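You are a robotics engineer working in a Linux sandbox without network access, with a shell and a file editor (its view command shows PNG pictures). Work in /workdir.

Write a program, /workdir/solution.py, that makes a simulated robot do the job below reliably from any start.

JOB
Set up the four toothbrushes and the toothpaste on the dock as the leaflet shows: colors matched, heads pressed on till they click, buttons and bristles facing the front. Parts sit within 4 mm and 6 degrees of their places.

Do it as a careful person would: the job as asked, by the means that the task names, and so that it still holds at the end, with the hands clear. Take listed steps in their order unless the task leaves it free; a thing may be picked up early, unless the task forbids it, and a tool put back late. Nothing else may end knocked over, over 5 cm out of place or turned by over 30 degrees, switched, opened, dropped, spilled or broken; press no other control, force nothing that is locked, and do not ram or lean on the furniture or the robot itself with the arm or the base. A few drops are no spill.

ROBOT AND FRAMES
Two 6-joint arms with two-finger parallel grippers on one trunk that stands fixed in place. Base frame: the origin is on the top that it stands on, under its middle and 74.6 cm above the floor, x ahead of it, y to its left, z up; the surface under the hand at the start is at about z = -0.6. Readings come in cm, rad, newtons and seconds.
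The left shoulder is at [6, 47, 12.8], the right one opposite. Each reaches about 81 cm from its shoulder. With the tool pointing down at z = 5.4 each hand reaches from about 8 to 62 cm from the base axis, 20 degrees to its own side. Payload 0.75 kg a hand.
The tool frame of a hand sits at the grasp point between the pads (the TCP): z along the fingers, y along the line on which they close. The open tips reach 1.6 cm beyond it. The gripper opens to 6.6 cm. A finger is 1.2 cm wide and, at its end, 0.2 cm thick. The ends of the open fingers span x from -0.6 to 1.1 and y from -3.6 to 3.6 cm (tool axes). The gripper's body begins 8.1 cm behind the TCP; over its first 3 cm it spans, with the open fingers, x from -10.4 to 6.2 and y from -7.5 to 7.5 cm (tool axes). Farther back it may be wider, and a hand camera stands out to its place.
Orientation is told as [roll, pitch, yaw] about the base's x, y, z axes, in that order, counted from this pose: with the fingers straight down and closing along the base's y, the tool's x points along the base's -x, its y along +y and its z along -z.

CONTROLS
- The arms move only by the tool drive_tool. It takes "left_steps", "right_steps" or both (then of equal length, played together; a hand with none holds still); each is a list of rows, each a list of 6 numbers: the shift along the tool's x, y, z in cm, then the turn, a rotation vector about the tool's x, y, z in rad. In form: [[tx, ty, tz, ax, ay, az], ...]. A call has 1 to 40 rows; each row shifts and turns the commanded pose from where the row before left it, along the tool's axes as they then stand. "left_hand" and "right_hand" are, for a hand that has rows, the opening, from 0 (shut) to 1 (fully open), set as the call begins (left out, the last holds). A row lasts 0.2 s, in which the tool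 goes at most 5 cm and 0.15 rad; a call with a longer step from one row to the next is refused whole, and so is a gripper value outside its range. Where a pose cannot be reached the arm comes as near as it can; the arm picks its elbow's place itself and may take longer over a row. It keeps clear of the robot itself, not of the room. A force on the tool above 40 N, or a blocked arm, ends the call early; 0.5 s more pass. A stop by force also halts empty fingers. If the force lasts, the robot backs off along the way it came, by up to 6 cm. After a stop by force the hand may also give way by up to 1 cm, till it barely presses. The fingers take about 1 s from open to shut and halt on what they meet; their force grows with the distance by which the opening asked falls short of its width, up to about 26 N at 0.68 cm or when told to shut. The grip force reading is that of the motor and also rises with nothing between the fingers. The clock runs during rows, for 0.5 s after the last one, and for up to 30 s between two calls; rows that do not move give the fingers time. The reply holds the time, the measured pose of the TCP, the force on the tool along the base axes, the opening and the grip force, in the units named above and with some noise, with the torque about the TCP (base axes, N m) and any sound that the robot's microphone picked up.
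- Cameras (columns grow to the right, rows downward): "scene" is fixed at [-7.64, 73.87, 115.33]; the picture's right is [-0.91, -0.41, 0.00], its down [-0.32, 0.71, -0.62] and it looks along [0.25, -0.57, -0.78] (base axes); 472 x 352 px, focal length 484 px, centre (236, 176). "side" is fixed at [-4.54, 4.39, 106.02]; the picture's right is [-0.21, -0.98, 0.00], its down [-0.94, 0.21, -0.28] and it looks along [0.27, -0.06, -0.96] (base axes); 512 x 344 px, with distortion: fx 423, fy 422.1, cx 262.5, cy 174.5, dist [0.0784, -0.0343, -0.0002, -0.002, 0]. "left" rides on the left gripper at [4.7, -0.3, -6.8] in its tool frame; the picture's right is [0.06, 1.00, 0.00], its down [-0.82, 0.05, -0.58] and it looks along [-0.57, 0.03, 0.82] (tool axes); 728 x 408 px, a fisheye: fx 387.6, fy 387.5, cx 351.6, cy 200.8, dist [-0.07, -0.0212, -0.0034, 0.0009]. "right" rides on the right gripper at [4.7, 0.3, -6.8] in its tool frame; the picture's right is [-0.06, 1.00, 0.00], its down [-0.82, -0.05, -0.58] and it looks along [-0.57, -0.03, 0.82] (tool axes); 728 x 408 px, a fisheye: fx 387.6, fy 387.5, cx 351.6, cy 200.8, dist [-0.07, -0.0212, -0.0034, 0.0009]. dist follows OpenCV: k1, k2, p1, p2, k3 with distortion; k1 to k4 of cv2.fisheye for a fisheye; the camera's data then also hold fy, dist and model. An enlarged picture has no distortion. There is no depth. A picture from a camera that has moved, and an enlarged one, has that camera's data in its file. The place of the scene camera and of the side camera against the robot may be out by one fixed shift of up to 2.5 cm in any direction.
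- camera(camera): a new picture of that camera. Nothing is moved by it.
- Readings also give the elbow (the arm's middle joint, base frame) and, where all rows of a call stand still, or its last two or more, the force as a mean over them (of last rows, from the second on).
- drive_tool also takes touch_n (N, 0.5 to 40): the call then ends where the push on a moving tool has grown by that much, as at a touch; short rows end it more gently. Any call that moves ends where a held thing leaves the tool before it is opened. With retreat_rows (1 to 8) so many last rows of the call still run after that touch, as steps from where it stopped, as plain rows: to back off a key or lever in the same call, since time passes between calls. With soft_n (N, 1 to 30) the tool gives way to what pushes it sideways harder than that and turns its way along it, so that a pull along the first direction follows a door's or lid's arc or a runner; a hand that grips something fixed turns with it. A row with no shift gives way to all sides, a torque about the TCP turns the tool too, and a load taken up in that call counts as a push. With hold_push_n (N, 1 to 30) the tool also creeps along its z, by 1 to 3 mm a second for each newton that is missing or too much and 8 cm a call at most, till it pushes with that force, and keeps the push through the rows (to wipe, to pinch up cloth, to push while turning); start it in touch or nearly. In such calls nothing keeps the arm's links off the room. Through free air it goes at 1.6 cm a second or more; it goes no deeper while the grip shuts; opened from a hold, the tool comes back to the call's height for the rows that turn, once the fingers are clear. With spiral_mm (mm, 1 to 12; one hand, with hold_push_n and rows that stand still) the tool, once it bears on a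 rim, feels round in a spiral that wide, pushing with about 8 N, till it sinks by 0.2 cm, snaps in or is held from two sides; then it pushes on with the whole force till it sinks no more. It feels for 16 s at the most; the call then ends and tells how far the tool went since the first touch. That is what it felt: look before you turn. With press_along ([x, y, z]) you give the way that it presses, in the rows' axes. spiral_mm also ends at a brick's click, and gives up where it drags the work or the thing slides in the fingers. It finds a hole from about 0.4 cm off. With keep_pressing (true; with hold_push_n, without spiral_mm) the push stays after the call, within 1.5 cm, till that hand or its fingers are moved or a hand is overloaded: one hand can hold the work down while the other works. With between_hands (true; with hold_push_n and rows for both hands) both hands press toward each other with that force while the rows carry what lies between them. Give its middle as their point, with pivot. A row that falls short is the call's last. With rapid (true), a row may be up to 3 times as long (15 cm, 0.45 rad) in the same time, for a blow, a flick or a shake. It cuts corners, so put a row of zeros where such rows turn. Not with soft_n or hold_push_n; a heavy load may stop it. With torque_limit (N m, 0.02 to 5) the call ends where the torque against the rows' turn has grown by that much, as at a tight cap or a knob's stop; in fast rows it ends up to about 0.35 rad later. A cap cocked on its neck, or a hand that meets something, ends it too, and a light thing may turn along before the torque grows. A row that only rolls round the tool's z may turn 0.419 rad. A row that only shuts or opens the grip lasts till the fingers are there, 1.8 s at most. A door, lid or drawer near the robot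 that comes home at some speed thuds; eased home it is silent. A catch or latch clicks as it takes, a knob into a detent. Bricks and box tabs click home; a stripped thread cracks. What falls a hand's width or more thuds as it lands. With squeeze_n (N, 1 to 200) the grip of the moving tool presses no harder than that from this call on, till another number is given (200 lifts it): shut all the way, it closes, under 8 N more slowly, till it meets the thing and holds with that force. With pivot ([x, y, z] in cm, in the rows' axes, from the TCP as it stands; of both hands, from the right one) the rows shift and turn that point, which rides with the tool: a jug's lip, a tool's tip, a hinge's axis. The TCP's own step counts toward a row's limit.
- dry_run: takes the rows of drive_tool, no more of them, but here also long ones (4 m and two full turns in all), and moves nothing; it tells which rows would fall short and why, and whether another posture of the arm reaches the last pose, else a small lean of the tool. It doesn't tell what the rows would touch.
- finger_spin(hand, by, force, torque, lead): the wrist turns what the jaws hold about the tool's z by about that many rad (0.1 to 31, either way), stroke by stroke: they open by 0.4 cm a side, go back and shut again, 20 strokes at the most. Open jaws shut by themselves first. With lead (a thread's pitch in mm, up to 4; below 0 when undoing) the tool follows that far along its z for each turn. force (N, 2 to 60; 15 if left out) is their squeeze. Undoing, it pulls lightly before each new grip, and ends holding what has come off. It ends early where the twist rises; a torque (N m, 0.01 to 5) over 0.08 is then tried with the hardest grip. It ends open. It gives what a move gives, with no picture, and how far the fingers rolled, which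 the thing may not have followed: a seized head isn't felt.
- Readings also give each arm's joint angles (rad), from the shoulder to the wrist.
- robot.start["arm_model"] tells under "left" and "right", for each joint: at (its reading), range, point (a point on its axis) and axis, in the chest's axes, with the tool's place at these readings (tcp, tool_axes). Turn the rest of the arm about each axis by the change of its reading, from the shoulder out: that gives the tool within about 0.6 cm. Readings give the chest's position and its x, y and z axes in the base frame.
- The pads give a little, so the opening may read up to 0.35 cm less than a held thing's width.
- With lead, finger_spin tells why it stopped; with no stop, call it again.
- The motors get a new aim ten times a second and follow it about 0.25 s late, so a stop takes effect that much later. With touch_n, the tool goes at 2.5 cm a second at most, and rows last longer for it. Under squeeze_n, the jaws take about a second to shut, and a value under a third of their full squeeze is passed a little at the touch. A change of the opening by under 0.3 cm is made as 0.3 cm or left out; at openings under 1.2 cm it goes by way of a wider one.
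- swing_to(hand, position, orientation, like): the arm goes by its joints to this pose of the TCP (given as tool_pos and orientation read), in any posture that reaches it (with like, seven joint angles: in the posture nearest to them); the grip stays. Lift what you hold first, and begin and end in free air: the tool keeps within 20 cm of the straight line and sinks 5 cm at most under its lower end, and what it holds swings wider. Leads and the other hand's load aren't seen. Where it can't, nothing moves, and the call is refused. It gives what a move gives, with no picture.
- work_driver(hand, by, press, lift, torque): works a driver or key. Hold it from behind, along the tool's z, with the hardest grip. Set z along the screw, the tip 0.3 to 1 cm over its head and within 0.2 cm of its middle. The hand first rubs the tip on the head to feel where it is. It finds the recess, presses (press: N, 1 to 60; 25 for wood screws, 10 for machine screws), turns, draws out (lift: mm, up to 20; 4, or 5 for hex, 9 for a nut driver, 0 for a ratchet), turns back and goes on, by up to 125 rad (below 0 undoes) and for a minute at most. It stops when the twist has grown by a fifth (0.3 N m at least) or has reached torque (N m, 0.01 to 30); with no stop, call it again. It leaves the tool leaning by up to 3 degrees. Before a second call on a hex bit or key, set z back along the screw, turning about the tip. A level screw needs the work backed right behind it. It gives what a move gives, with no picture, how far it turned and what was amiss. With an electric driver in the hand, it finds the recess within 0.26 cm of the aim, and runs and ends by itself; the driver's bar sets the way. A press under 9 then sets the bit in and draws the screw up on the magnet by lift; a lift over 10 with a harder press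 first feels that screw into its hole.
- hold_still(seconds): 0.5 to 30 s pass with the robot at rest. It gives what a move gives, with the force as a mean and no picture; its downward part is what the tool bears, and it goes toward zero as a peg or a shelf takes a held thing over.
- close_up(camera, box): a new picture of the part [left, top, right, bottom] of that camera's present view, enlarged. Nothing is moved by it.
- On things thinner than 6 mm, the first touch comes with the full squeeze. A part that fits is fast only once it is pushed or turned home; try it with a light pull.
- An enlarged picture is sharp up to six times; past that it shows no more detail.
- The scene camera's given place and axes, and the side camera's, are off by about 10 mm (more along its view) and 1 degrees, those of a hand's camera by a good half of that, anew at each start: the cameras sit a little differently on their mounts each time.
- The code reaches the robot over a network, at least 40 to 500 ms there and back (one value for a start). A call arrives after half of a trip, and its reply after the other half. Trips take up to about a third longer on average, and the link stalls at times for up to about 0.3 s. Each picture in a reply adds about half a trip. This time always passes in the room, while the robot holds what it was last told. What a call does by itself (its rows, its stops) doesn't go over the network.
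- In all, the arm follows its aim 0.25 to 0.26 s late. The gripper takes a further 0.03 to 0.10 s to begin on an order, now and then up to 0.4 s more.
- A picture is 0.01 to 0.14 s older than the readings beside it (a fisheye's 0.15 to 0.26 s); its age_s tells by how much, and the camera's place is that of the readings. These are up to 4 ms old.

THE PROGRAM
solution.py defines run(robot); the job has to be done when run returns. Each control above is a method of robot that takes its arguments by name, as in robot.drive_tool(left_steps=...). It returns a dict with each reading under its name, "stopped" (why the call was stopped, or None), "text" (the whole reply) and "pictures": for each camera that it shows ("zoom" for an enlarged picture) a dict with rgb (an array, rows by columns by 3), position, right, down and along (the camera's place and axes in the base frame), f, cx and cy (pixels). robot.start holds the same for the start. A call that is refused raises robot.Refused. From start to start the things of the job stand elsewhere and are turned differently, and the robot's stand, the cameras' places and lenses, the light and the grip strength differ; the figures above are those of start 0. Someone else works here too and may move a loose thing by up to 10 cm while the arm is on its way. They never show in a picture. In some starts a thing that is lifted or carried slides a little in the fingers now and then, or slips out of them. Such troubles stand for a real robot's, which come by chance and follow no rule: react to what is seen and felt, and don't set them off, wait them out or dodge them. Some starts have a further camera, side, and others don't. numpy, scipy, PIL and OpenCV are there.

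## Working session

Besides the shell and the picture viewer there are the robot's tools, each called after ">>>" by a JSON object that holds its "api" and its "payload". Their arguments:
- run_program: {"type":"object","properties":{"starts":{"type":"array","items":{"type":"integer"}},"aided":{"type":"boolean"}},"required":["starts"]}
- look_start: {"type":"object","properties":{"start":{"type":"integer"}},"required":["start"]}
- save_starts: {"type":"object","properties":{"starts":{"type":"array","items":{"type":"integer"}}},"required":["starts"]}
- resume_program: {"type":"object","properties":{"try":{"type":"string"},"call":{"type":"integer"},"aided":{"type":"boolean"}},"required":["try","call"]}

Start 0 reads:
time_s: 0.0
left_tool_pos: [34.72, 5.71, 23.17]
left_orientation: [0.014, 0.012, -0.005]
left_force: [0.1, -0.2, 0.4]
left_wrist_torque: [-0.01, -0.03, 0.0]
left_width: 6.6
left_grasp_force: 0.1
left_joint angles: [0.962, 0.613, 0.0, 0.646, 0.002, 1.902, 0.956]
left_elbow: [18.71, 28.79, 33.89]
right_tool_pos: [36.3, -20.3, 20.88]
right_orientation: [-0.009, 0.014, 0.005]
right_force: [-0.2, -0.1, 0.5]
right_wrist_torque: [-0.02, 0.01, 0.03]
right_width: 6.6
right_grasp_force: 0.1
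right_joint angles: [0.721, 0.162, 0.0, 1.429, 0.003, 1.567, 0.716]
right_elbow: [14.0, -39.9, 41.51]
chest position: [-0.01, -0.01, 12.79]
chest axes: [[1.0, -0.0002, 0.0], [0.0002, 1.0, 0.0], [0.0, 0.0, 1.0]]
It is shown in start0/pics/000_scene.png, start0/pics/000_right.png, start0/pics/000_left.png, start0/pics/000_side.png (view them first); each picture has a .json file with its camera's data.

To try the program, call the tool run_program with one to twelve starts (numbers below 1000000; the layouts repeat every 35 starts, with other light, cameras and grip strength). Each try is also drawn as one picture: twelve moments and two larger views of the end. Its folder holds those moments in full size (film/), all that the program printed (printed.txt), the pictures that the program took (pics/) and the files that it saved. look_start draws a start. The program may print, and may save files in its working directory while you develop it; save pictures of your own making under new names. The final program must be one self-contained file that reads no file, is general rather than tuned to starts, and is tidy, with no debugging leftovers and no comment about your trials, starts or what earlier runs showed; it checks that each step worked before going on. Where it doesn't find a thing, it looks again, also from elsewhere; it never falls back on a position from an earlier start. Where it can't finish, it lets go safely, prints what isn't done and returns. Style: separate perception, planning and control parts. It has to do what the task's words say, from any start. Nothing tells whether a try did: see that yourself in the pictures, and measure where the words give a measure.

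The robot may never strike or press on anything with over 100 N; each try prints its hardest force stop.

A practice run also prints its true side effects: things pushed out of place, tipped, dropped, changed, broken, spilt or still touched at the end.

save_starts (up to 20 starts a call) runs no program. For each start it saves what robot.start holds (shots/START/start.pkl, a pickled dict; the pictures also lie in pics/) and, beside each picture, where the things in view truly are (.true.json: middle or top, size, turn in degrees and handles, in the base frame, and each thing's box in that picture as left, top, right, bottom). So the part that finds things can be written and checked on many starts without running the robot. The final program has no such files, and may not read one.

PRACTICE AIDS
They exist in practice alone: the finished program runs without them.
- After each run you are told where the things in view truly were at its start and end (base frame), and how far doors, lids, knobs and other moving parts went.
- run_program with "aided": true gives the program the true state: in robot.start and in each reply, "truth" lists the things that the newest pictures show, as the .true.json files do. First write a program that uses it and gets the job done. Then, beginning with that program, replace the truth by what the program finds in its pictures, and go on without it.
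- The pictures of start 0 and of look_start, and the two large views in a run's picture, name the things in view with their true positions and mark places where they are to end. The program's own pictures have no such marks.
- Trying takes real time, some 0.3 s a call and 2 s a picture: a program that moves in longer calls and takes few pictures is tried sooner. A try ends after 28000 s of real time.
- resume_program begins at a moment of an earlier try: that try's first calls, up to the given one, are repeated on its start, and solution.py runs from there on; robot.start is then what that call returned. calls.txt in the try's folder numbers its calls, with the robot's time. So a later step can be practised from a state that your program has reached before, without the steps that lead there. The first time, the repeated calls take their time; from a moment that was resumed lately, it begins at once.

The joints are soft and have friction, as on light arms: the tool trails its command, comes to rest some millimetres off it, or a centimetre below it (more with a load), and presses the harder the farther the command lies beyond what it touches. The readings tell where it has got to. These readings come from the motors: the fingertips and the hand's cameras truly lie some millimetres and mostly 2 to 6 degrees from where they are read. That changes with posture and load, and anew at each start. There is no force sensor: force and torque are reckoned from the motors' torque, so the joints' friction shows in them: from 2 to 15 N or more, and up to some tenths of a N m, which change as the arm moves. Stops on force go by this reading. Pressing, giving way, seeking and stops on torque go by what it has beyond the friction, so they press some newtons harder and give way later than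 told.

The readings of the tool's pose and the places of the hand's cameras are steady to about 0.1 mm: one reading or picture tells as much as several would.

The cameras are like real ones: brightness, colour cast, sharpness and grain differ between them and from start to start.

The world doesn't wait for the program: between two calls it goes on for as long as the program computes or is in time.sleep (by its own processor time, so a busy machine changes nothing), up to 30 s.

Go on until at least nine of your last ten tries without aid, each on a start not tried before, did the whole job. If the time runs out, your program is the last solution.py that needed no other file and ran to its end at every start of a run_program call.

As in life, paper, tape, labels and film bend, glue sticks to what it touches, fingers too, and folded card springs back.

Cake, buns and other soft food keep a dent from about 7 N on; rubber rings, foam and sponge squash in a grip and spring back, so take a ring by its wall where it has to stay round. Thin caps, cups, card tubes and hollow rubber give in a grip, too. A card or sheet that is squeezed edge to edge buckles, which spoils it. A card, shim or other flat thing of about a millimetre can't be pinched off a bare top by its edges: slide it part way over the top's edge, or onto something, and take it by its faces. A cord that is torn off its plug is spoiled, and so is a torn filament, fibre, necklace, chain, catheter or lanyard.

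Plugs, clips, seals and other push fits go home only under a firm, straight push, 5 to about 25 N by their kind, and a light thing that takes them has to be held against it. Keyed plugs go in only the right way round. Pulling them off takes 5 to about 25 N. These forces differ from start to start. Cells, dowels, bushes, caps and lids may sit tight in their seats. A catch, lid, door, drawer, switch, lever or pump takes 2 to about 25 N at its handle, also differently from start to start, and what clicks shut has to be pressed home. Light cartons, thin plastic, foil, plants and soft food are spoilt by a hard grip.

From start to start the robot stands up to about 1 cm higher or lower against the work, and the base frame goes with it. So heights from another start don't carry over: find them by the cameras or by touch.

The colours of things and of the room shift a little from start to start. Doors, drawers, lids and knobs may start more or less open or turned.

```bash
cd /workdir; ls -laR . | head -50; cat start0/pics/*.json; nproc; python3 -V
```

```text
.:
total 16
drwxr-xr-x  4 agent agent 4096 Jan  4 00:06 .
drwxr-xr-x 22 root  root  4096 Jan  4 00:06 ..
drwxr-xr-x  2 agent agent 4096 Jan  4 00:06 pics
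drwxr-xr-x  3 agent agent 4096 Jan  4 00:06 start0

./pics:
total 8
drwxr-xr-x 2 agent agent 4096 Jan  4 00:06 .
drwxr-xr-x 4 agent agent 4096 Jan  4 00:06 ..

./start0:
total 12
drwxr-xr-x 3 agent agent 4096 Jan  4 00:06 .
drwxr-xr-x 4 agent agent 4096 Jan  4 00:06 ..
drwxr-xr-x 2 agent agent 4096 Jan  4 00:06 pics

./start0/pics:
total 1336
drwxr-xr-x 2 agent agent   4096 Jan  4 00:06 .
drwxr-xr-x 3 agent agent   4096 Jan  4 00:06 ..
-rw-r--r-- 1 agent agent    270 Jan  1  1970 000_left.json
-rw-r--r-- 1 agent agent 407811 Jan  1  1970 000_left.png
-rw-r--r-- 1 agent agent    274 Jan  1  1970 000_right.json
-rw-r--r-- 1 agent agent 375891 Jan  1  1970 000_right.png
-rw-r--r-- 1 agent agent    197 Jan  1  1970 000_scene.json
-rw-r--r-- 1 agent agent 259222 Jan  1  1970 000_scene.png
-rw-r--r-- 1 agent agent    274 Jan  1  1970 000_side.json
-rw-r--r-- 1 agent agent 290922 Jan  1  1970 000_side.png
{"position": [30.18, 5.21, 30.14], "right": [-0.0541, 0.9984, 0.0149], "down": [0.8238, 0.0361, 0.5656], "along": [0.5642, 0.0429, -0.8246], "f": 387.6, "cx": 351.6, "cy": 200.8, "fy": 387.5, "dist": [-0.07, -0.0212, -0.0034, 0.0009], "model": "fisheye", "age_s": 0.196}{"position": [31.63, -19.95, 27.94], "right": [0.0546, 0.9985, -0.0096], "down": [0.8247, -0.0396, 0.5642], "along": [0.5629, -0.0387, -0.8256], "f": 387.6, "cx": 351.6, "cy": 200.8, "fy": 387.5, "dist": [-0.07, -0.0212, -0.0034, 0.0009], "model": "fisheye", "age_s": 0.233}{"position": [-7.64, 73.87, 115.33], "right": [-0.9133, -0.4073, 0.0], "down": [-0.3182, 0.7135, -0.6243], "along": [0.2543, -0.5702, -0.7812], "f": 483.6, "cx": 236.0, "cy": 176.0, "age_s": 0.023}{"position": [-4.54, 4.39, 106.02], "right": [-0.2134, -0.977, 0.0], "down": [-0.9391, 0.2051, -0.2757], "along": [0.2693, -0.0588, -0.9612], "f": 423.0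, "cx": 262.5, "cy": 174.5, "fy": 422.1, "dist": [0.0784, -0.0343, -0.0002, -0.002, 0], "model": "radial", "age_s": 0.031}2
Python 3.13.15
```

View /workdir/start0/pics/000_scene.png

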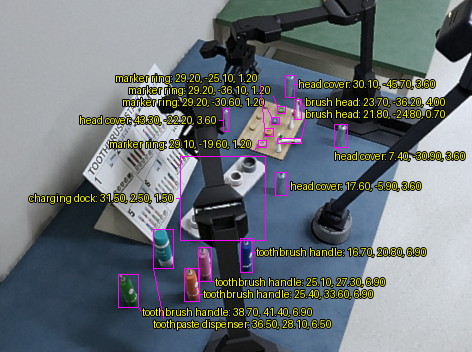

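View /workdir/start0/pics/000_right.png

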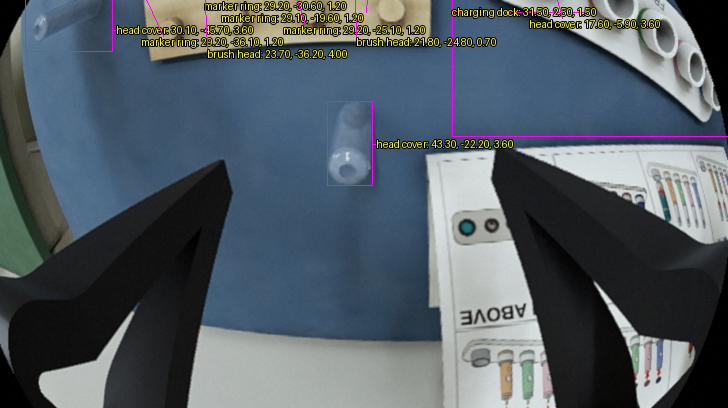

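View /workdir/start0/pics/000_left.png

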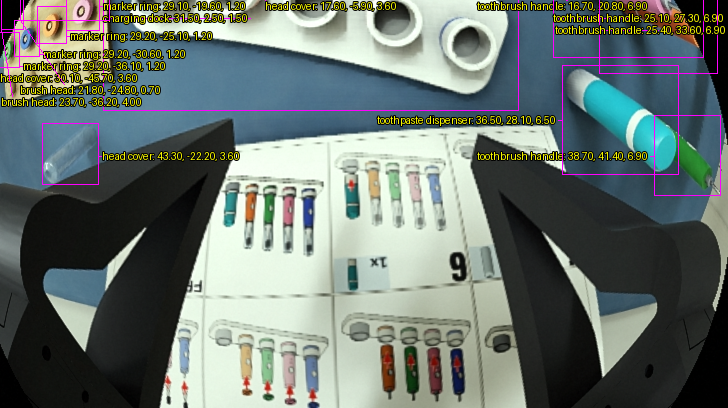

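View /workdir/start0/pics/000_side.png

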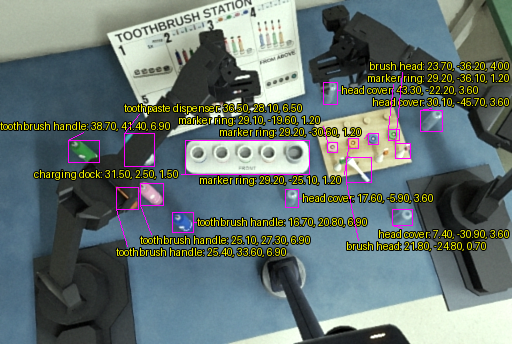

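>>> {"api": "save_starts", "payload": {"starts": [0,1,2,3,4,5,6,7,8,9,10,11,12,13,14,15,16,17,18,19]}}

```text
shots/0: start.pkl, pics/000_scene.true.json, pics/000_right.true.json, pics/000_left.true.json, pics/000_side.true.json
shots/1: start.pkl, pics/000_scene.true.json, pics/000_right.true.json, pics/000_left.true.json, pics/000_side.true.json
shots/2: start.pkl, pics/000_scene.true.json, pics/000_right.true.json, pics/000_left.true.json, pics/000_side.true.json
start 3: the simulator could not run this start; take another
shots/4: start.pkl, pics/000_scene.true.json, pics/000_right.true.json, pics/000_left.true.json, pics/000_side.true.json
shots/5: start.pkl, pics/000_scene.true.json, pics/000_right.true.json, pics/000_left.true.json, pics/000_side.true.json
shots/6: start.pkl, pics/000_scene.true.json, pics/000_right.true.json, pics/000_left.true.json, pics/000_side.true.json
shots/7: start.pkl, pics/000_scene.true.json, pics/000_right.true.json, pics/000_left.true.json, pics/000_side.true.json
shots/8: start.pkl, pics/000_scene.true.json, pics/000_right.true.json, pics/000_left.true.json, pics/000_side.true.json
shots/9: start.pkl, pics/000_scene.true.json, pics/000_right.true.json, pics/000_left.true.json, pics/000_side.true.json
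shots/10: start.pkl, pics/000_scene.true.json, pics/000_right.true.json, pics/000_left.true.json, pics/000_side.true.json
shots/11: start.pkl, pics/000_scene.true.json, pics/000_right.true.json, pics/000_left.true.json, pics/000_side.true.json
shots/12: start.pkl, pics/000_scene.true.json, pics/000_right.true.json, pics/000_left.true.json, pics/000_side.true.json
shots/13: start.pkl, pics/000_scene.true.json, pics/000_right.true.json, pics/000_left.true.json, pics/000_side.true.json
shots/14: start.pkl, pics/000_scene.true.json, pics/000_right.true.json, pics/000_left.true.json, pics/000_side.true.json
shots/15: start.pkl, pics/000_scene.true.json, pics/000_right.true.json, pics/000_left.true.json, pics/000_side.true.json
shots/16: start.pkl, pics/000_scene.true.json, pics/000_right.true.json, pics/000_left.true.json, pics/000_side.true.json
shots/17: start.pkl, pics/000_scene.true.json, pics/000_right.true.json, pics/000_left.true.json, pics/000_side.true.json
shots/18: start.pkl, pics/000_scene.true.json, pics/000_right.true.json, pics/000_left.true.json, pics/000_side.true.json
shots/19: start.pkl, pics/000_scene.true.json, pics/000_right.true.json, pics/000_left.true.json, pics/000_side.true.json
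```

>>> {"api": "save_starts", "payload": {"starts": [20,21,22,23,24,25,26,27,28,29,30,31,32,33,34]}}

```text
shots/20: start.pkl, pics/000_scene.true.json, pics/000_right.true.json, pics/000_left.true.json, pics/000_side.true.json
shots/21: start.pkl, pics/000_scene.true.json, pics/000_right.true.json, pics/000_left.true.json, pics/000_side.true.json
shots/22: start.pkl, pics/000_scene.true.json, pics/000_right.true.json, pics/000_left.true.json, pics/000_side.true.json
shots/23: start.pkl, pics/000_scene.true.json, pics/000_right.true.json, pics/000_left.true.json, pics/000_side.true.json
shots/24: start.pkl, pics/000_scene.true.json, pics/000_right.true.json, pics/000_left.true.json, pics/000_side.true.json
start 25: the simulator could not run this start; take another
shots/26: start.pkl, pics/000_scene.true.json, pics/000_right.true.json, pics/000_left.true.json, pics/000_side.true.json
shots/27: start.pkl, pics/000_scene.true.json, pics/000_right.true.json, pics/000_left.true.json, pics/000_side.true.json
shots/28: start.pkl, pics/000_scene.true.json, pics/000_right.true.json, pics/000_left.true.json, pics/000_side.true.json
shots/29: start.pkl, pics/000_scene.true.json, pics/000_right.true.json, pics/000_left.true.json, pics/000_side.true.json
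shots/30: start.pkl, pics/000_scene.true.json, pics/000_right.true.json, pics/000_left.true.json, pics/000_side.true.json
shots/31: start.pkl, pics/000_scene.true.json, pics/000_right.true.json, pics/000_left.true.json, pics/000_side.true.json
shots/32: start.pkl, pics/000_scene.true.json, pics/000_right.true.json, pics/000_left.true.json, pics/000_side.true.json
shots/33: start.pkl, pics/000_scene.true.json, pics/000_right.true.json, pics/000_left.true.json, pics/000_side.true.json
shots/34: start.pkl, pics/000_scene.true.json, pics/000_right.true.json, pics/000_left.true.json, pics/000_side.true.json
```

```bash
cd /workdir; ls -R shots/0; cat shots/0/pics/000_side.true.json; python3 -c "
import pickle
s=pickle.load(open('shots/0/start.pkl','rb'))
for k,v in s.items():
    if k=='pictures':
        for c,p in v.items(): print(c,{a:(b if a!='rgb' else b.shape) for a,b in p.items()})
    else: print(k,v)
"; pip list 2>/dev/null; free -g; which gcc g++ cc
```

```text
shots/0:
pics
start.pkl

shots/0/pics:
000_left.json
000_left.png
000_left.true.json
000_right.json
000_right.png
000_right.true.json
000_scene.json
000_scene.png
000_scene.true.json
000_side.json
000_side.png
000_side.true.json
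{"time_s": 0.0, "things": [{"name": "charging dock", "centre": [31.5, 2.5, 1.5], "size": [32.0, 9.0, 4.2], "yaw": -102.0, "tilt": 0, "foot_top_z": [-0.6, 3.6], "box": [185, 140, 309, 174]}, {"name": "toothbrush handle", "centre": [16.7, 20.8, 6.9], "size": [2.9, 2.9, 15.0], "yaw": -98.0, "tilt": 0, "foot_top_z": [-0.6, 14.4], "box": [172, 212, 193, 232]}, {"name": "marker ring", "centre": [29.2, -30.6, 1.2], "size": [2.6, 2.6, 0.7], "yaw": -90.0, "tilt": 0, "foot_top_z": [0.8, 1.5], "box": [368, 133, 378, 144]}, {"name": "head cover", "centre": [43.3, -22.2, 3.6], "size": [2.6, 2.6, 8.4], "yaw": 163.0, "tilt": 0, "foot_top_z": [-0.6, 7.8], "box": [323, 82, 337, 104]}, {"name": "toothbrush handle", "centre": [25.1, 27.3, 6.9], "size": [2.9, 2.9, 15.0], "yaw": -61.0, "tilt": 0, "foot_top_z": [-0.6, 14.4], "box": [140, 183, 163, 205]}, {"name": "marker ring", "centre": [29.1, -19.6, 1.2], "size": [2.6, 2.6, 0.7], "yaw": -90.0, "tilt": 0, "foot_top_z": [0.8, 1.5], "box": [327, 142, 337, 152]}, {"name": "head cover", "centre": [30.1, -45.7, 3.6], "size": [2.6, 2.6, 8.4], "yaw": -96.0, "tilt": 0, "foot_top_z": [-0.6, 7.8], "box": [420, 110, 442, 131]}, {"name": "toothbrush handle", "centre": [38.7, 41.4, 6.9], "size": [2.9, 2.9, 15.0], "yaw": -101.0, "tilt": 0, "foot_top_z": [-0.6, 14.4], "box": [68, 140, 99, 162]}, {"name": "marker ring", "centre": [29.2, -36.1, 1.2], "size": [2.6, 2.6, 0.7], "yaw": -90.0, "tilt": 0, "foot_top_z": [0.8, 1.5], "box": [388, 129, 399, 140]}, {"name": "head cover", "centre": [7.4, -30.9, 3.6], "size": [2.6, 2.6, 8.4], "yaw": -145.0, "tilt": 0, "foot_top_z": [-0.6, 7.8], "box": [392, 209, 412, 225]}, {"name": "toothbrush handle", "centre": [25.4, 33.6, 6.9], "size": [2.9, 2.9, 15.0], "yaw": -94.0, "tilt": 0, "foot_top_z": [-0.6, 14.4], "box": [116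, 187, 138, 209]}, {"name": "marker ring", "centre": [29.2, -25.1, 1.2], "size": [2.6, 2.6, 0.7], "yaw": -90.0, "tilt": 0, "foot_top_z": [0.8, 1.5], "box": [348, 138, 358, 148]}, {"name": "head cover", "centre": [17.6, -5.9, 3.6], "size": [2.6, 2.6, 8.4], "yaw": 34.0, "tilt": 0, "foot_top_z": [-0.6, 7.8], "box": [285, 189, 298, 207]}, {"name": "toothpaste dispenser", "centre": [36.5, 28.1, 6.5], "size": [3.6, 3.6, 14.2], "yaw": -177.0, "tilt": 0, "foot_top_z": [-0.6, 13.6], "box": [124, 133, 154, 166]}, {"name": "brush head", "centre": [21.8, -24.8, 0.7], "size": [2.0, 2.0, 7.6], "yaw": -77.0, "tilt": 97, "foot_top_z": [-1.0, 2.5], "box": [346, 157, 371, 182]}, {"name": "brush head", "centre": [23.7, -36.2, 4.0], "size": [2.0, 2.0, 7.6], "yaw": -90.0, "tilt": 0, "foot_top_z": [0.2, 7.8], "box": [395, 143, 410, 158]}]}stopped None
text time_s: 0.0
left_tool_pos: [34.72, 5.71, 23.17]
left_orientation: [0.014, 0.012, -0.005]
left_force: [0.1, -0.2, 0.4]
left_wrist_torque: [-0.01, -0.03, 0.0]
left_width: 6.6
left_grasp_force: 0.1
left_joint angles: [0.962, 0.613, 0.0, 0.646, 0.002, 1.902, 0.956]
left_elbow: [18.71, 28.79, 33.89]
right_tool_pos: [36.3, -20.3, 20.88]
right_orientation: [-0.009, 0.014, 0.005]
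right_force: [-0.2, -0.1, 0.5]
right_wrist_torque: [-0.02, 0.01, 0.03]
right_width: 6.6
right_grasp_force: 0.1
right_joint angles: [0.721, 0.162, 0.0, 1.429, 0.003, 1.567, 0.716]
right_elbow: [14.0, -39.9, 41.51]
chest position: [-0.01, -0.01, 12.79]
chest axes: [[1.0, -0.0002, 0.0], [0.0002, 1.0, 0.0], [0.0, 0.0, 1.0]]
time_s 0.0
left_tool_pos [34.72, 5.71, 23.17]
left_orientation [0.014, 0.012, -0.005]
left_force [0.1, -0.2, 0.4]
left_wrist_torque [-0.01, -0.03, 0.0]
left_width 6.6
left_grasp_force 0.1
left_joint angles [0.962, 0.613, 0.0, 0.646, 0.002, 1.902, 0.956]
left_elbow [18.71, 28.79, 33.89]
right_tool_pos [36.3, -20.3, 20.88]
right_orientation [-0.009, 0.014, 0.005]
right_force [-0.2, -0.1, 0.5]
right_wrist_torque [-0.02, 0.01, 0.03]
right_width 6.6
right_grasp_force 0.1
right_joint angles [0.721, 0.162, 0.0, 1.429, 0.003, 1.567, 0.716]
right_elbow [14.0, -39.9, 41.51]
chest position [-0.01, -0.01, 12.79]
chest axes [[1.0, -0.0002, 0.0], [0.0002, 1.0, 0.0], [0.0, 0.0, 1.0]]
scene {'position': array([ -7.64,  73.87, 115.33]), 'right': array([-0.9133, -0.4073,  0.    ]), 'down': array([-0.3182,  0.7135, -0.6243]), 'along': array([ 0.2543, -0.5702, -0.7812]), 'f': 483.6, 'cx': 236.0, 'cy': 176.0, 'age_s': 0.023, 'rgb': (352, 472, 3)}
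right {'position': array([ 31.63, -19.95,  27.94]), 'right': array([ 0.0546,  0.9985, -0.0096]), 'down': array([ 0.8247, -0.0396,  0.5642]), 'along': array([ 0.5629, -0.0387, -0.8256]), 'f': 387.6, 'cx': 351.6, 'cy': 200.8, 'fy': 387.5, 'dist': array([-0.07  , -0.0212, -0.0034,  0.0009]), 'model': 'fisheye', 'age_s': 0.233, 'rgb': (408, 728, 3)}
left {'position': array([30.18,  5.21, 30.14]), 'right': array([-0.0541,  0.9984,  0.0149]), 'down': array([0.8238, 0.0361, 0.5656]), 'along': array([ 0.5642,  0.0429, -0.8246]), 'f': 387.6, 'cx': 351.6, 'cy': 200.8, 'fy': 387.5, 'dist': array([-0.07  , -0.0212, -0.0034,  0.0009]), 'model': 'fisheye', 'age_s': 0.196, 'rgb': (408, 728, 3)}
side {'position': array([ -4.54,   4.39, 106.02]), 'right': array([-0.2134, -0.977 ,  0.    ]), 'down': array([-0.9391,  0.2051, -0.2757]), 'along': array([ 0.2693, -0.0588, -0.9612]), 'f': 423.0, 'cx': 262.5, 'cy': 174.5, 'fy': 422.1, 'dist': array([ 0.0784, -0.0343, -0.0002, -0.002 ,  0.    ]), 'model': 'radial', 'age_s': 0.031, 'rgb': (344, 512, 3)}
arm_model {'left': {'at': [0.96237, 0.61313, 0.0, 0.64507, 0.00227, 1.90276, 0.95627], 'range': [[-3.05433, 3.05433], [-1.81514, 1.22173], [0.0, 0.0], [0.03491, 3.10669], [-3.05433, 3.05433], [-1.8326, 2.19911], [-3.05433, 3.05433]], 'point': [[6.0, 47.0, -4.8], [6.0, 47.0, 0.0], [6.0, 47.0, 0.0], [18.65, 28.84, 21.11], [29.53, 13.23, 27.26], [34.97, 5.42, 30.34], [34.84, 5.57, 19.87]], 'axis': [[0.0, 0.0, -1.0], [0.8205, 0.5716, 0.0], [0.0, 0.0, 0.0], [0.8205, 0.5716, 0.0], [-0.5439, 0.7808, -0.3075], [0.8209, 0.5711, -0.0021], [0.0128, -0.0147, 0.9998]], 'slides': [False, False, False, False, False, False, False], 'tcp': [34.72, 5.71, 10.37], 'tool_axes': [[-0.9999, 0.0058, 0.0121], [0.006, 0.9999, 0.0146], [-0.012, 0.0147, -0.9998]]}, 'right':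 {'at': [0.72082, 0.16179, 0.0, 1.42873, 0.00332, 1.56748, 0.71506], 'range': [[-3.05433, 3.05433], [-1.81514, 1.22173], [0.0, 0.0], [0.03491, 3.10669], [-3.05433, 3.05433], [-1.8326, 2.19911], [-3.05433, 3.05433]], 'point': [[6.0, -47.0, -4.8], [6.0, -47.0, 0.0], [6.0, -47.0, 0.0], [14.05, -39.93, 28.65], [29.07, -26.73, 28.26], [36.58, -20.13, 28.06], [36.43, -20.22, 17.59]], 'axis': [[0.0, 0.0, 1.0], [-0.6601, 0.7512, 0.0], [0.0, 0.0, 0.0], [-0.6601, 0.7512, 0.0], [0.7511, 0.6599, -0.0197], [-0.66, 0.7513, 0.0032], [-0.0145, -0.0084, -0.9999]], 'slides': [False, False, False, False, False, False, False], 'tcp': [36.3, -20.3, 8.09], 'tool_axes': [[-0.9999, -0.005, 0.0138], [-0.0051, 1.0, -0.0084], [-0.0137, -0.0084, -0.9999]]}}
               total        used        free      shared  buff/cache   available
Mem:               3           0           3           0           0           3
Swap:              0           0           0which: no gcc in (/usr/local/sbin:/usr/local/bin:/usr/sbin:/usr/bin:/sbin:/bin)
which: no g++ in (/usr/local/sbin:/usr/local/bin:/usr/sbin:/usr/bin:/sbin:/bin)
which: no cc in (/usr/local/sbin:/usr/local/bin:/usr/sbin:/usr/bin:/sbin:/bin)
```

```bash
cd /workdir; python3 -c "
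import numpy, scipy, cv2, PIL
print(numpy.__version__, scipy.__version__, cv2.__version__, PIL.__version__)
import pkgutil
print([m.name for m in pkgutil.iter_modules() if 'site-packages' in str(m.module_finder)])
"
mkdir -p dev view
cat > dev/mont.py <<'E'
import cv2,numpy as np,sys
def mont(ims,cols,scale=1,labels=None):
    ims=[cv2.resize(i,None,fx=scale,fy=scale,interpolation=cv2.INTER_CUBIC if scale>1 else cv2.INTER_AREA) for i in ims]
    h=max(i.shape[0] for i in ims);w=max(i.shape[1] for i in ims)
    rows=(len(ims)+cols-1)//cols
    o=np.zeros((rows*h,cols*w,3),np.uint8)
    for k,i in enumerate(ims):
        if i.ndim==2: i=cv2.cvtColor(i,cv2.COLOR_GRAY2BGR)
        i=i.copy()
        if labels: cv2.putText(i,str(labels[k]),(3,15),0,0.5,(0,255,255),1)
        o[k//cols*h:k//cols*h+i.shape[0],k%cols*w:k%cols*w+i.shape[1]]=i
    return o
if __name__=='__main__':
    out,cols,scale=sys.argv[1],int(sys.argv[2]),float(sys.argv[3])
    fs=sys.argv[4:]
    cv2.imwrite(out,mont([cv2.imread(f) for f in fs],cols,scale,['/'.join(f.replace('/pics','').split('/')[-2:]) for f in fs]))
E
python3 dev/mont.py view/a.png 4 1 shots/{0,1,2,4,5,6,7,8,9,10,11,12}/pics/000_side.png
python3 dev/mont.py view/b.png 4 1 shots/{0,1,2,4,5,6,7,8,9,10,11,12}/pics/000_scene.png

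```

```text
2.3.5 1.16.1 4.12.0 12.3.0
['OpenGL', 'PIL', 'absl', 'etils', 'fsspec', 'glfw', 'importlib_resources', 'mujoco', 'numpy', 'scipy', 'typing_extensions', 'zipp']
```

View /workdir/view/a.png

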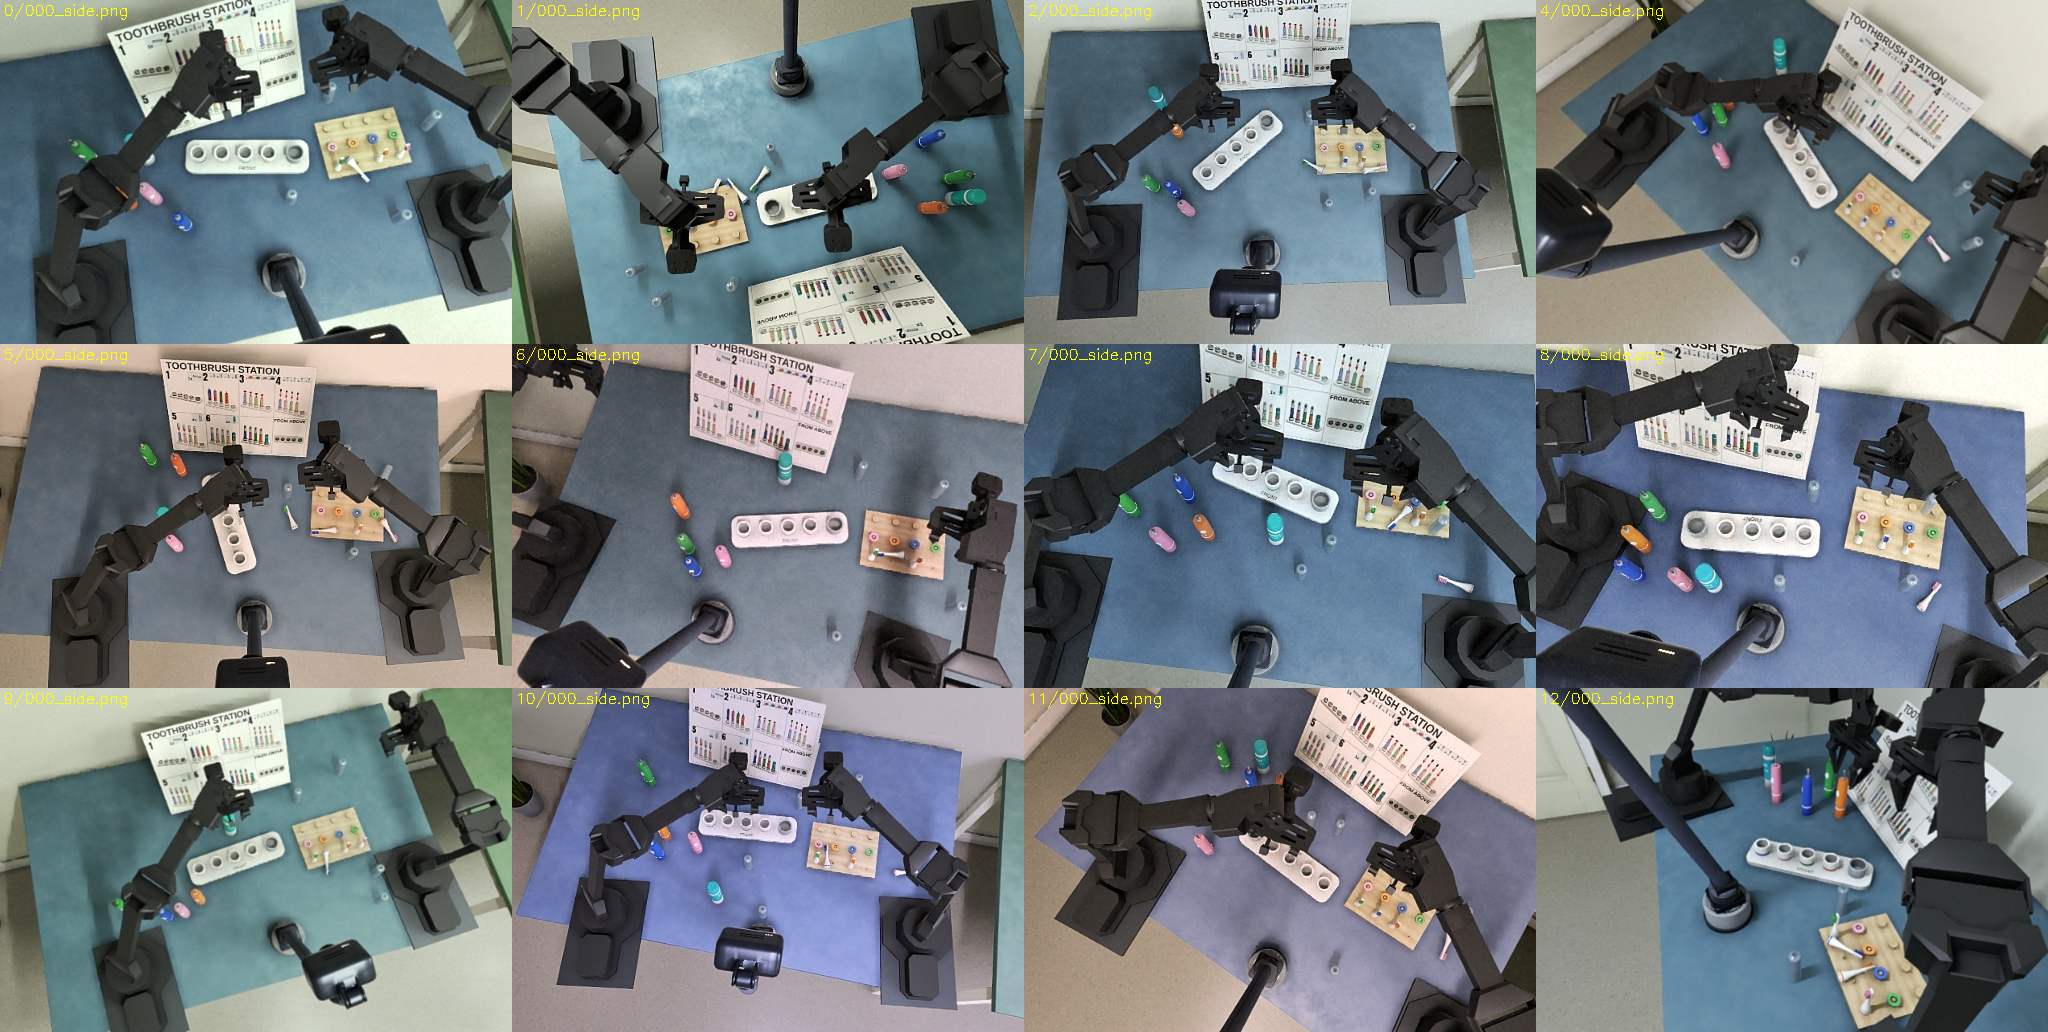

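View /workdir/view/b.png

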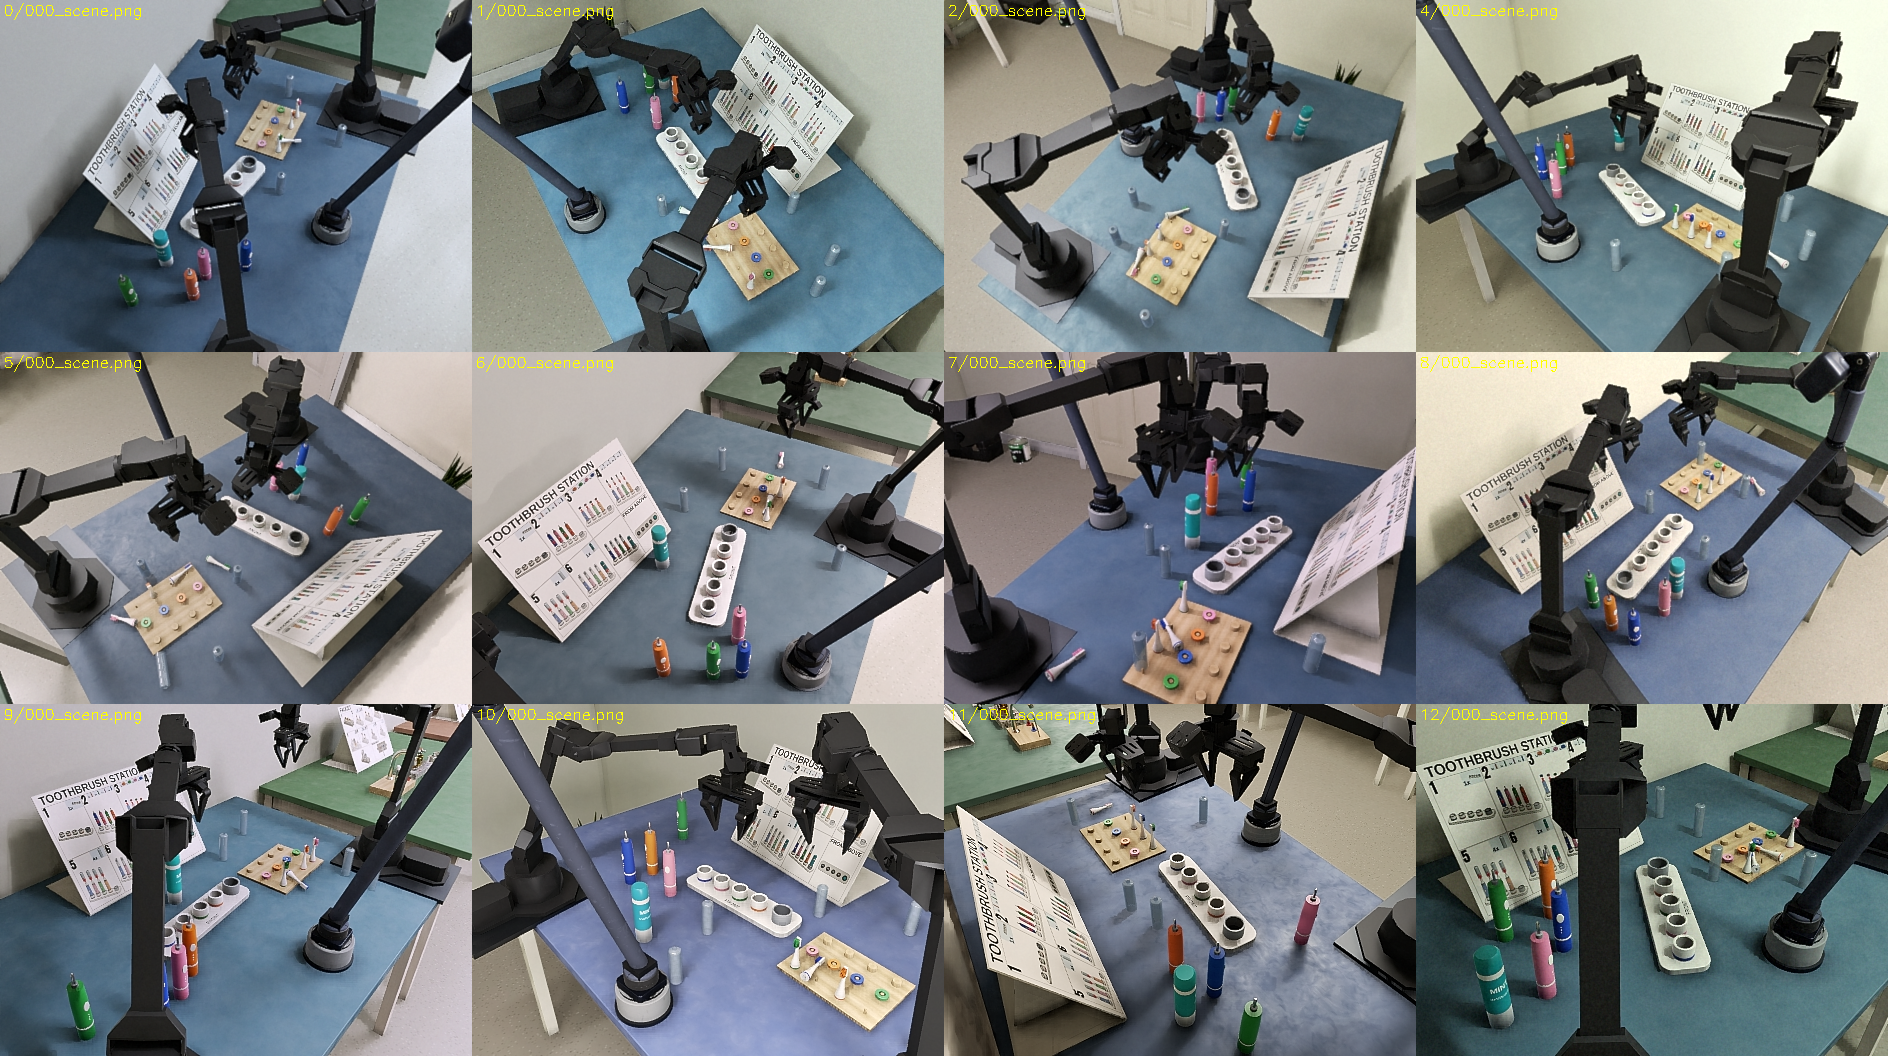

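```bash
cd /workdir; cat > dev/layouts.py <<'E'
import json,glob,pickle,sys
def things(s):
    T={}
    for f in glob.glob(f'/workdir/shots/{s}/pics/*.true.json'):
        for t in json.load(open(f))['things']:
            T[(t['name'],tuple(t['centre']))]=t
    return sorted(T.values(),key=lambda t:t['name'])
if __name__=='__main__':
  for s in range(35):
    T=things(s)
    if not T: continue
    st=pickle.load(open(f'/workdir/shots/{s}/start.pkl','rb'))
    print('==',s,list(st['pictures'])[-1],'sh',st['arm_model']['left']['point'][1],st['chest position'])
    for n in sorted(set(t['name'] for t in T)):
        if n in('marker ring',): continue
        print('  ',n.split()[-1],' '.join('(%.0f,%.0f%s y%d%s)'%(t['centre'][0],t['centre'][1],',%.1f'%t['centre'][2] if n in('brush head','charging dock') else '',t['yaw'],' T%d'%t['tilt'] if t['tilt'] else '') for t in T if t['name']==n))
E
python3 dev/layouts.py
```

```text
== 0 side sh [6.0, 47.0, 0.0] [-0.01, -0.01, 12.79]
   head (22,-25,0.7 y-77 T97) (24,-36,4.0 y-90)
   dock (32,2,1.5 y-102)
   cover (43,-22 y163) (30,-46 y-96) (7,-31 y-145) (18,-6 y34)
   handle (17,21 y-98) (25,27 y-61) (39,41 y-101) (25,34 y-94)
   dispenser (36,28 y-177)
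== 1 side sh [6.0, 47.0, 0.0] [0.0, -0.01, 12.83]
   head (30,-18,0.7 y-32 T86) (32,-37,4.1 y-82)
   dock (34,4,1.6 y-82)
   cover (20,-7 y3) (55,-39 y-155) (53,-21 y103) (47,-44 y5)
   handle (22,34 y-112) (30,23 y-77) (33,39 y-78) (40,31 y-98)
   dispenser (38,39 y86)
== 2 side sh [6.0, 47.0, 0.0] [-0.01, -0.0, 12.8]
   head (27,-26,4.2 y-90) (25,-35,1.1 y-12 T94)
   dock (33,7,1.7 y-49)
   cover (16,-33 y-74) (36,-46 y147) (14,-20 y-153) (41,-16 y154)
   handle (19,26 y-56) (14,22 y-119) (21,32 y-120) (39,26 y-52)
   dispenser (47,30 y23)
== 4 side sh [6.0, 47.0, 0.0] [-0.0, 0.01, 12.82]
   head (24,-25,4.2 y-96) (30,-45,0.3 y134 T94)
   dock (29,1,1.7 y67)
   cover (16,-38 y-94) (48,-42 y71) (4,-16 y-83) (36,-51 y105)
   handle (19,31 y-104) (15,18 y-80) (25,28 y-126) (31,30 y-60)
   dispenser (51,25 y-87)
== 5 side sh [6.0, 47.0, 0.0] [-0.01, -0.0, 12.78]
   head (24,-23,1.3 y152 T94) (22,-42,0.9 y-110 T100)
   dock (30,6,1.8 y13)
   cover (40,-44 y-122 T90) (16,-30 y-129) (37,-13 y-125) (48,-32 y-95)
   handle (24,34 y-76) (23,21 y-66) (51,28 y-129) (47,19 y-120)
   dispenser (30,23 y-7)
== 6 side sh [6.0, 47.0, 0.0] [0.01, -0.01, 12.8]
   head (33,-38,1.4 y170 T94) (41,-60,0.6 y-1 T94)
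   dock (30,-10,1.9 y-67)
   cover (7,-30 y-158) (53,-23 y-170) (24,-56 y75) (54,-45 y-174)
   handle (11,9 y-70) (16,3 y-69) (16,13 y-96) (25,19 y-118)
   dispenser (44,-3 y-55)
== 7 side sh [6.0, 47.0, 0.0] [0.01, -0.0, 12.79]
   head (34,-30,1.4 y-154 T94) (20,-43,0.6 y140 T94)
   dock (39,1,2.0 y-108)
   cover (18,-8 y-17) (59,-25 y167) (32,-38 y138) (25,-14 y145)
   handle (34,21 y-120) (21,24 y-100) (29,34 y-110) (25,15 y-77)
   dispenser (26,-1 y-88)
== 8 side sh [6.0, 47.0, 0.0] [0.02, 0.01, 12.78]
   head (28,-18,4.3 y-80) (21,-32,0.4 y46 T94)
   dock (19,11,1.8 y109)
   cover (10,-0 y1) (40,-24 y-173) (21,-26 y-158) (33,1 y-145)
   handle (0,30 y-100) (2,19 y-40) (15,32 y-66) (7,32 y-67)
   dispenser (5,14 y-86)
== 9 side sh [6.0, 47.0, 0.0] [-0.0, -0.01, 12.79]
   head (19,-20,0.5 y-125 T98) (21,-33,3.9 y-91)
   dock (30,7,1.4 y-88)
   cover (2,-32 y-40) (43,-19 y-144) (11,-34 y-124) (48,-36 y149)
   handle (18,33 y-115) (18,28 y-92) (25,45 y-76) (20,22 y-112)
   dispenser (40,6 y-62)
== 10 side sh [6.0, 47.0, 0.0] [-0.01, -0.0, 12.8]
   head (29,-19,0.8 y67 T94) (25,-45,0.0 y-16 T94)
   dock (38,7,1.3 y-92)
   cover (24,6 y-21) (54,-28 y23) (46,-10 y145) (8,0 y152)
   handle (26,34 y-116) (29,22 y-63) (52,41 y-117) (32,33 y-122)
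   dispenser (13,14 y-3)
== 11 side sh [6.0, 47.0, 0.0] [0.01, 0.0, 12.82]
   head (27,-19,3.6 y-96) (28,-40,-0.2 y-111 T94)
   dock (29,9,1.1 y81)
   cover (8,-15 y37) (42,9 y115) (38,-39 y-67) (44,1 y139)
   handle (44,29 y-111) (21,31 y-127) (46,40 y-85) (46,21 y-81)
   dispenser (51,30 y-103)
== 12 side sh [6.0, 47.0, 0.0] [-0.01, 0.01, 12.8]
   head (17,-21,0.7 y-12 T94) (13,-33,3.7 y-103)
   dock (24,4,1.2 y-47)
   cover (5,-21 y141) (47,-29 y-44) (34,-26 y98) (22,-12 y130)
   handle (34,23 y-140) (29,32 y-78) (44,27 y-75) (42,18 y-91)
   dispenser (31,40 y-95)
== 13 side sh [6.0, 47.0, 0.0] [0.0, 0.0, 12.8]
   head (38,-24,4.5 y-84) (39,-38,0.7 y-114 T94)
   dock (21,4,2.0 y-42)
   cover (4,-28 y123) (11,-20 y-162) (22,-41 y32) (6,-16 y119)
   handle (13,28 y-115) (19,27 y-65) (32,40 y-50) (26,24 y-92)
   dispenser (4,34 y-89)
== 14 side sh [6.0, 47.0, 0.0] [-0.01, -0.02, 12.8]
   head (28,-31,4.0 y-85) (28,-48,0.1 y78 T95)
   dock (32,-1,1.5 y-82)
   cover (40,-34 y-81) (41,-38 y16) (43,3 y-128) (50,-36 y-48)
   handle (22,32 y-61) (27,20 y-86) (33,36 y-74) (20,25 y-124)
   dispenser (50,25 y129)
== 15 side sh [6.0, 47.0, 0.0] [-0.01, 0.0, 12.79]
   head (28,-19,3.8 y-79) (31,-30,3.8 y-79)
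   dock (25,7,1.3 y28)
   cover (15,-18 y-3) (11,-24 y-78) (48,-24 y69) (37,-37 y135)
   handle (7,34 y-100) (12,26 y-49) (20,48 y-111) (31,29 y-45)
   dispenser (23,25 y42)
== 16 side sh [6.0, 47.0, 0.0] [0.01, -0.01, 12.8]
   head (30,-20,0.9 y-142 T94) (30,-39,0.5 y-57 T100)
   dock (33,9,1.4 y178)
   cover (40,-7 y-175) (9,-15 y27) (59,-18 y-135) (18,-14 y-88)
   handle (25,36 y-59) (21,18 y-92) (40,37 y-92) (31,26 y-113)
   dispenser (23,24 y-11)
== 17 side sh [6.0, 47.0, 0.0] [-0.01, 0.01, 12.79]
   head (24,-16,0.7 y86 T100) (21,-36,4.1 y-100)
   dock (33,3,1.6 y-97)
   cover (7,-11 y-54) (14,-38 y-110) (42,-27 y83) (45,-10 y-135)
   handle (23,29 y-103) (15,26 y-79) (43,40 y-123) (43,30 y-136)
   dispenser (44,21 y-115)
== 18 side sh [6.0, 47.0, 0.0] [0.0, 0.0, 12.81]
   head (28,-22,1.2 y160 T94) (26,-35,0.9 y-122 T100)
   dock (30,18,1.8 y2)
   cover (40,3 y129) (35,0 y-175) (23,1 y145) (47,-11 y130)
   handle (15,29 y-96) (21,29 y-81) (46,46 y-123) (45,30 y-85)
   dispenser (18,42 y94)
== 19 side sh [6.0, 47.0, 0.0] [-0.01, -0.01, 12.78]
   head (29,-30,0.9 y179 T95) (30,-43,4.0 y-91)
   dock (39,-4,1.5 y-90)
   cover (28,-52 y-155) (17,-35 y-45) (17,-10 y162) (44,-50 y77)
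   handle (29,28 y-91) (22,12 y-127) (30,34 y-52) (32,20 y-61)
   dispenser (52,28 y137)
== 20 side sh [6.0, 47.0, 0.0] [-0.01, 0.01, 12.79]
   head (16,-13,1.4 y151 T94) (16,-27,4.4 y-92)
   dock (36,11,1.9 y-94)
   cover (48,4 y-151) (44,-10 y-103) (40,-19 y-16) (21,-35 y-3)
   handle (30,40 y-126) (20,22 y-130) (46,28 y-97) (35,33 y-130)
   dispenser (44,46 y54)
== 21 side sh [6.0, 47.0, 0.0] [-0.0, 0.0, 12.8]
   head (22,-23,4.1 y-91) (23,-38,0.8 y156 T86)
   dock (24,2,1.6 y-127)
   cover (40,-20 y-64) (40,-27 y-106) (22,-51 y-90) (40,-47 y167)
   handle (18,28 y-111) (21,22 y-107) (31,34 y-99) (34,28 y-57)
   dispenser (41,18 y-106)
== 22 side sh [6.0, 47.0, 0.0] [0.02, -0.01, 12.81]
   head (28,-28,4.4 y-91) (25,-50,0.6 y-78 T94)
   dock (33,-1,1.9 y-90)
   cover (44,-14 y145) (15,-2 y-22) (49,-33 y72) (15,-21 y132)
   handle (24,30 y-103) (18,11 y-81) (36,36 y-100) (24,20 y-114)
   dispenser (21,-3 y14)
== 23 side sh [6.0, 47.0, 0.0] [0.01, -0.01, 12.8]
   head (30,-27,3.8 y-105) (29,-36,0.7 y51 T94)
   dock (37,3,1.3 y96)
   cover (14,-9 y-179) (18,-15 y-37) (48,-14 y-104) (52,-20 y61)
   handle (33,24 y-56) (22,23 y-118) (26,32 y-76) (35,34 y-102)
   dispenser (46,18 y-3)
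== 24 side sh [6.0, 47.0, 0.0] [0.01, 0.01, 12.8]
   head (26,-20,4.0 y-97) (23,-31,0.7 y117 T90)
   dock (37,6,1.5 y-94)
   cover (53,-20 y32) (45,-30 y-87) (12,-16 y-144) (47,-6 y-68)
   handle (34,42 y-130) (19,25 y-118) (31,34 y-84) (40,26 y-70)
   dispenser (48,34 y166)
== 26 side sh [6.0, 47.0, 0.0] [-0.01, -0.0, 12.8]
   head (25,-22,3.8 y-90) (26,-31,0.7 y-132 T94)
   dock (29,13,1.3 y90)
   cover (50,-1 y-116) (15,11 y89) (11,-14 y77) (49,-23 y51)
   handle (23,42 y-62) (20,27 y-130) (45,34 y-118) (50,30 y-65)
   dispenser (46,9 y13)
== 27 side sh [6.0, 47.0, 0.0] [-0.01, 0.0, 12.79]
   head (30,-25,0.9 y-137 T94) (34,-40,4.0 y-75)
   dock (29,-2,1.5 y103)
   cover (60,-20 y-33) (14,-5 y4) (40,2 y151) (46,-50 y-108)
   handle (19,26 y-92) (9,20 y-56) (20,32 y-80) (26,28 y-55)
   dispenser (37,24 y17)
== 28 side sh [6.0, 47.0, 0.0] [0.01, 0.02, 12.8]
   head (21,-25,1.1 y-175 T94) (20,-35,4.2 y-101)
   dock (34,1,1.7 y-101)
   cover (28,13 y-14) (40,-14 y-11) (12,-10 y-156) (40,-23 y-117)
   handle (24,27 y-129) (33,23 y-113) (54,33 y-123) (46,15 y-78)
   dispenser (17,21 y-163)
== 29 side sh [6.0, 47.0, 0.0] [-0.01, 0.01, 12.8]
   head (28,-23,1.2 y-179 T98) (34,-38,4.5 y-77)
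   dock (21,4,2.0 y-19)
   cover (40,-46 y-159) (20,-13 y12) (17,-40 y79) (27,-11 y-3)
   handle (19,33 y-69) (22,21 y-74) (36,37 y-47) (32,33 y-72)
   dispenser (40,29 y-156)
== 30 side sh [6.0, 47.0, 0.0] [0.0, -0.01, 12.79]
   head (22,-26,1.4 y108 T94) (19,-42,1.0 y-61 T100)
   dock (34,3,1.9 y-96)
   cover (41,-12 y-1) (19,0 y48) (42,-24 y21) (43,-35 y-35)
   handle (24,30 y-90) (29,24 y-100) (53,32 y-73) (36,28 y-132)
   dispenser (22,16 y41)
== 31 side sh [6.0, 47.0, 0.0] [-0.02, -0.01, 12.8]
   head (28,-13,1.0 y113 T90) (35,-29,4.2 y-64)
   dock (34,16,1.7 y-78)
   cover (49,-5 y-126) (44,8 y-82) (26,1 y55) (50,2 y-88)
   handle (18,27 y-81) (25,36 y-104) (31,47 y-108) (41,28 y-88)
   dispenser (10,14 y-117)
== 32 side sh [6.0, 47.0, 0.0] [0.01, -0.0, 12.8]
   head (26,-22,3.9 y-93) (25,-33,3.9 y-93)
   dock (32,12,1.4 y-140)
   cover (17,-17 y24) (46,-26 y-146) (49,-9 y21) (6,-33 y-86)
   handle (27,41 y-61) (33,31 y-118) (45,42 y-82) (53,31 y-59)
   dispenser (24,33 y-57)
== 33 side sh [6.0, 47.0, 0.0] [0.0, 0.01, 12.78]
   head (25,-20,0.2 y171 T100) (22,-38,0.5 y-129 T95)
   dock (35,4,1.1 y-95)
   cover (44,-11 y100) (20,-4 y165) (10,-8 y9) (50,-35 y-17)
   handle (18,28 y-67) (22,18 y-82) (31,36 y-122) (28,25 y-127)
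   dispenser (52,28 y-157)
== 34 side sh [6.0, 47.0, 0.0] [0.0, -0.02, 12.8]
   head (31,-28,3.8 y-86) (33,-42,0.4 y-27 T100)
   dock (30,8,1.3 y96)
   cover (42,15 y-112) (41,-8 y101) (54,-26 y-37) (10,-27 y150)
   handle (12,32 y-84) (15,27 y-56) (22,31 y-91) (28,29 y-115)
   dispenser (49,26 y115)
```

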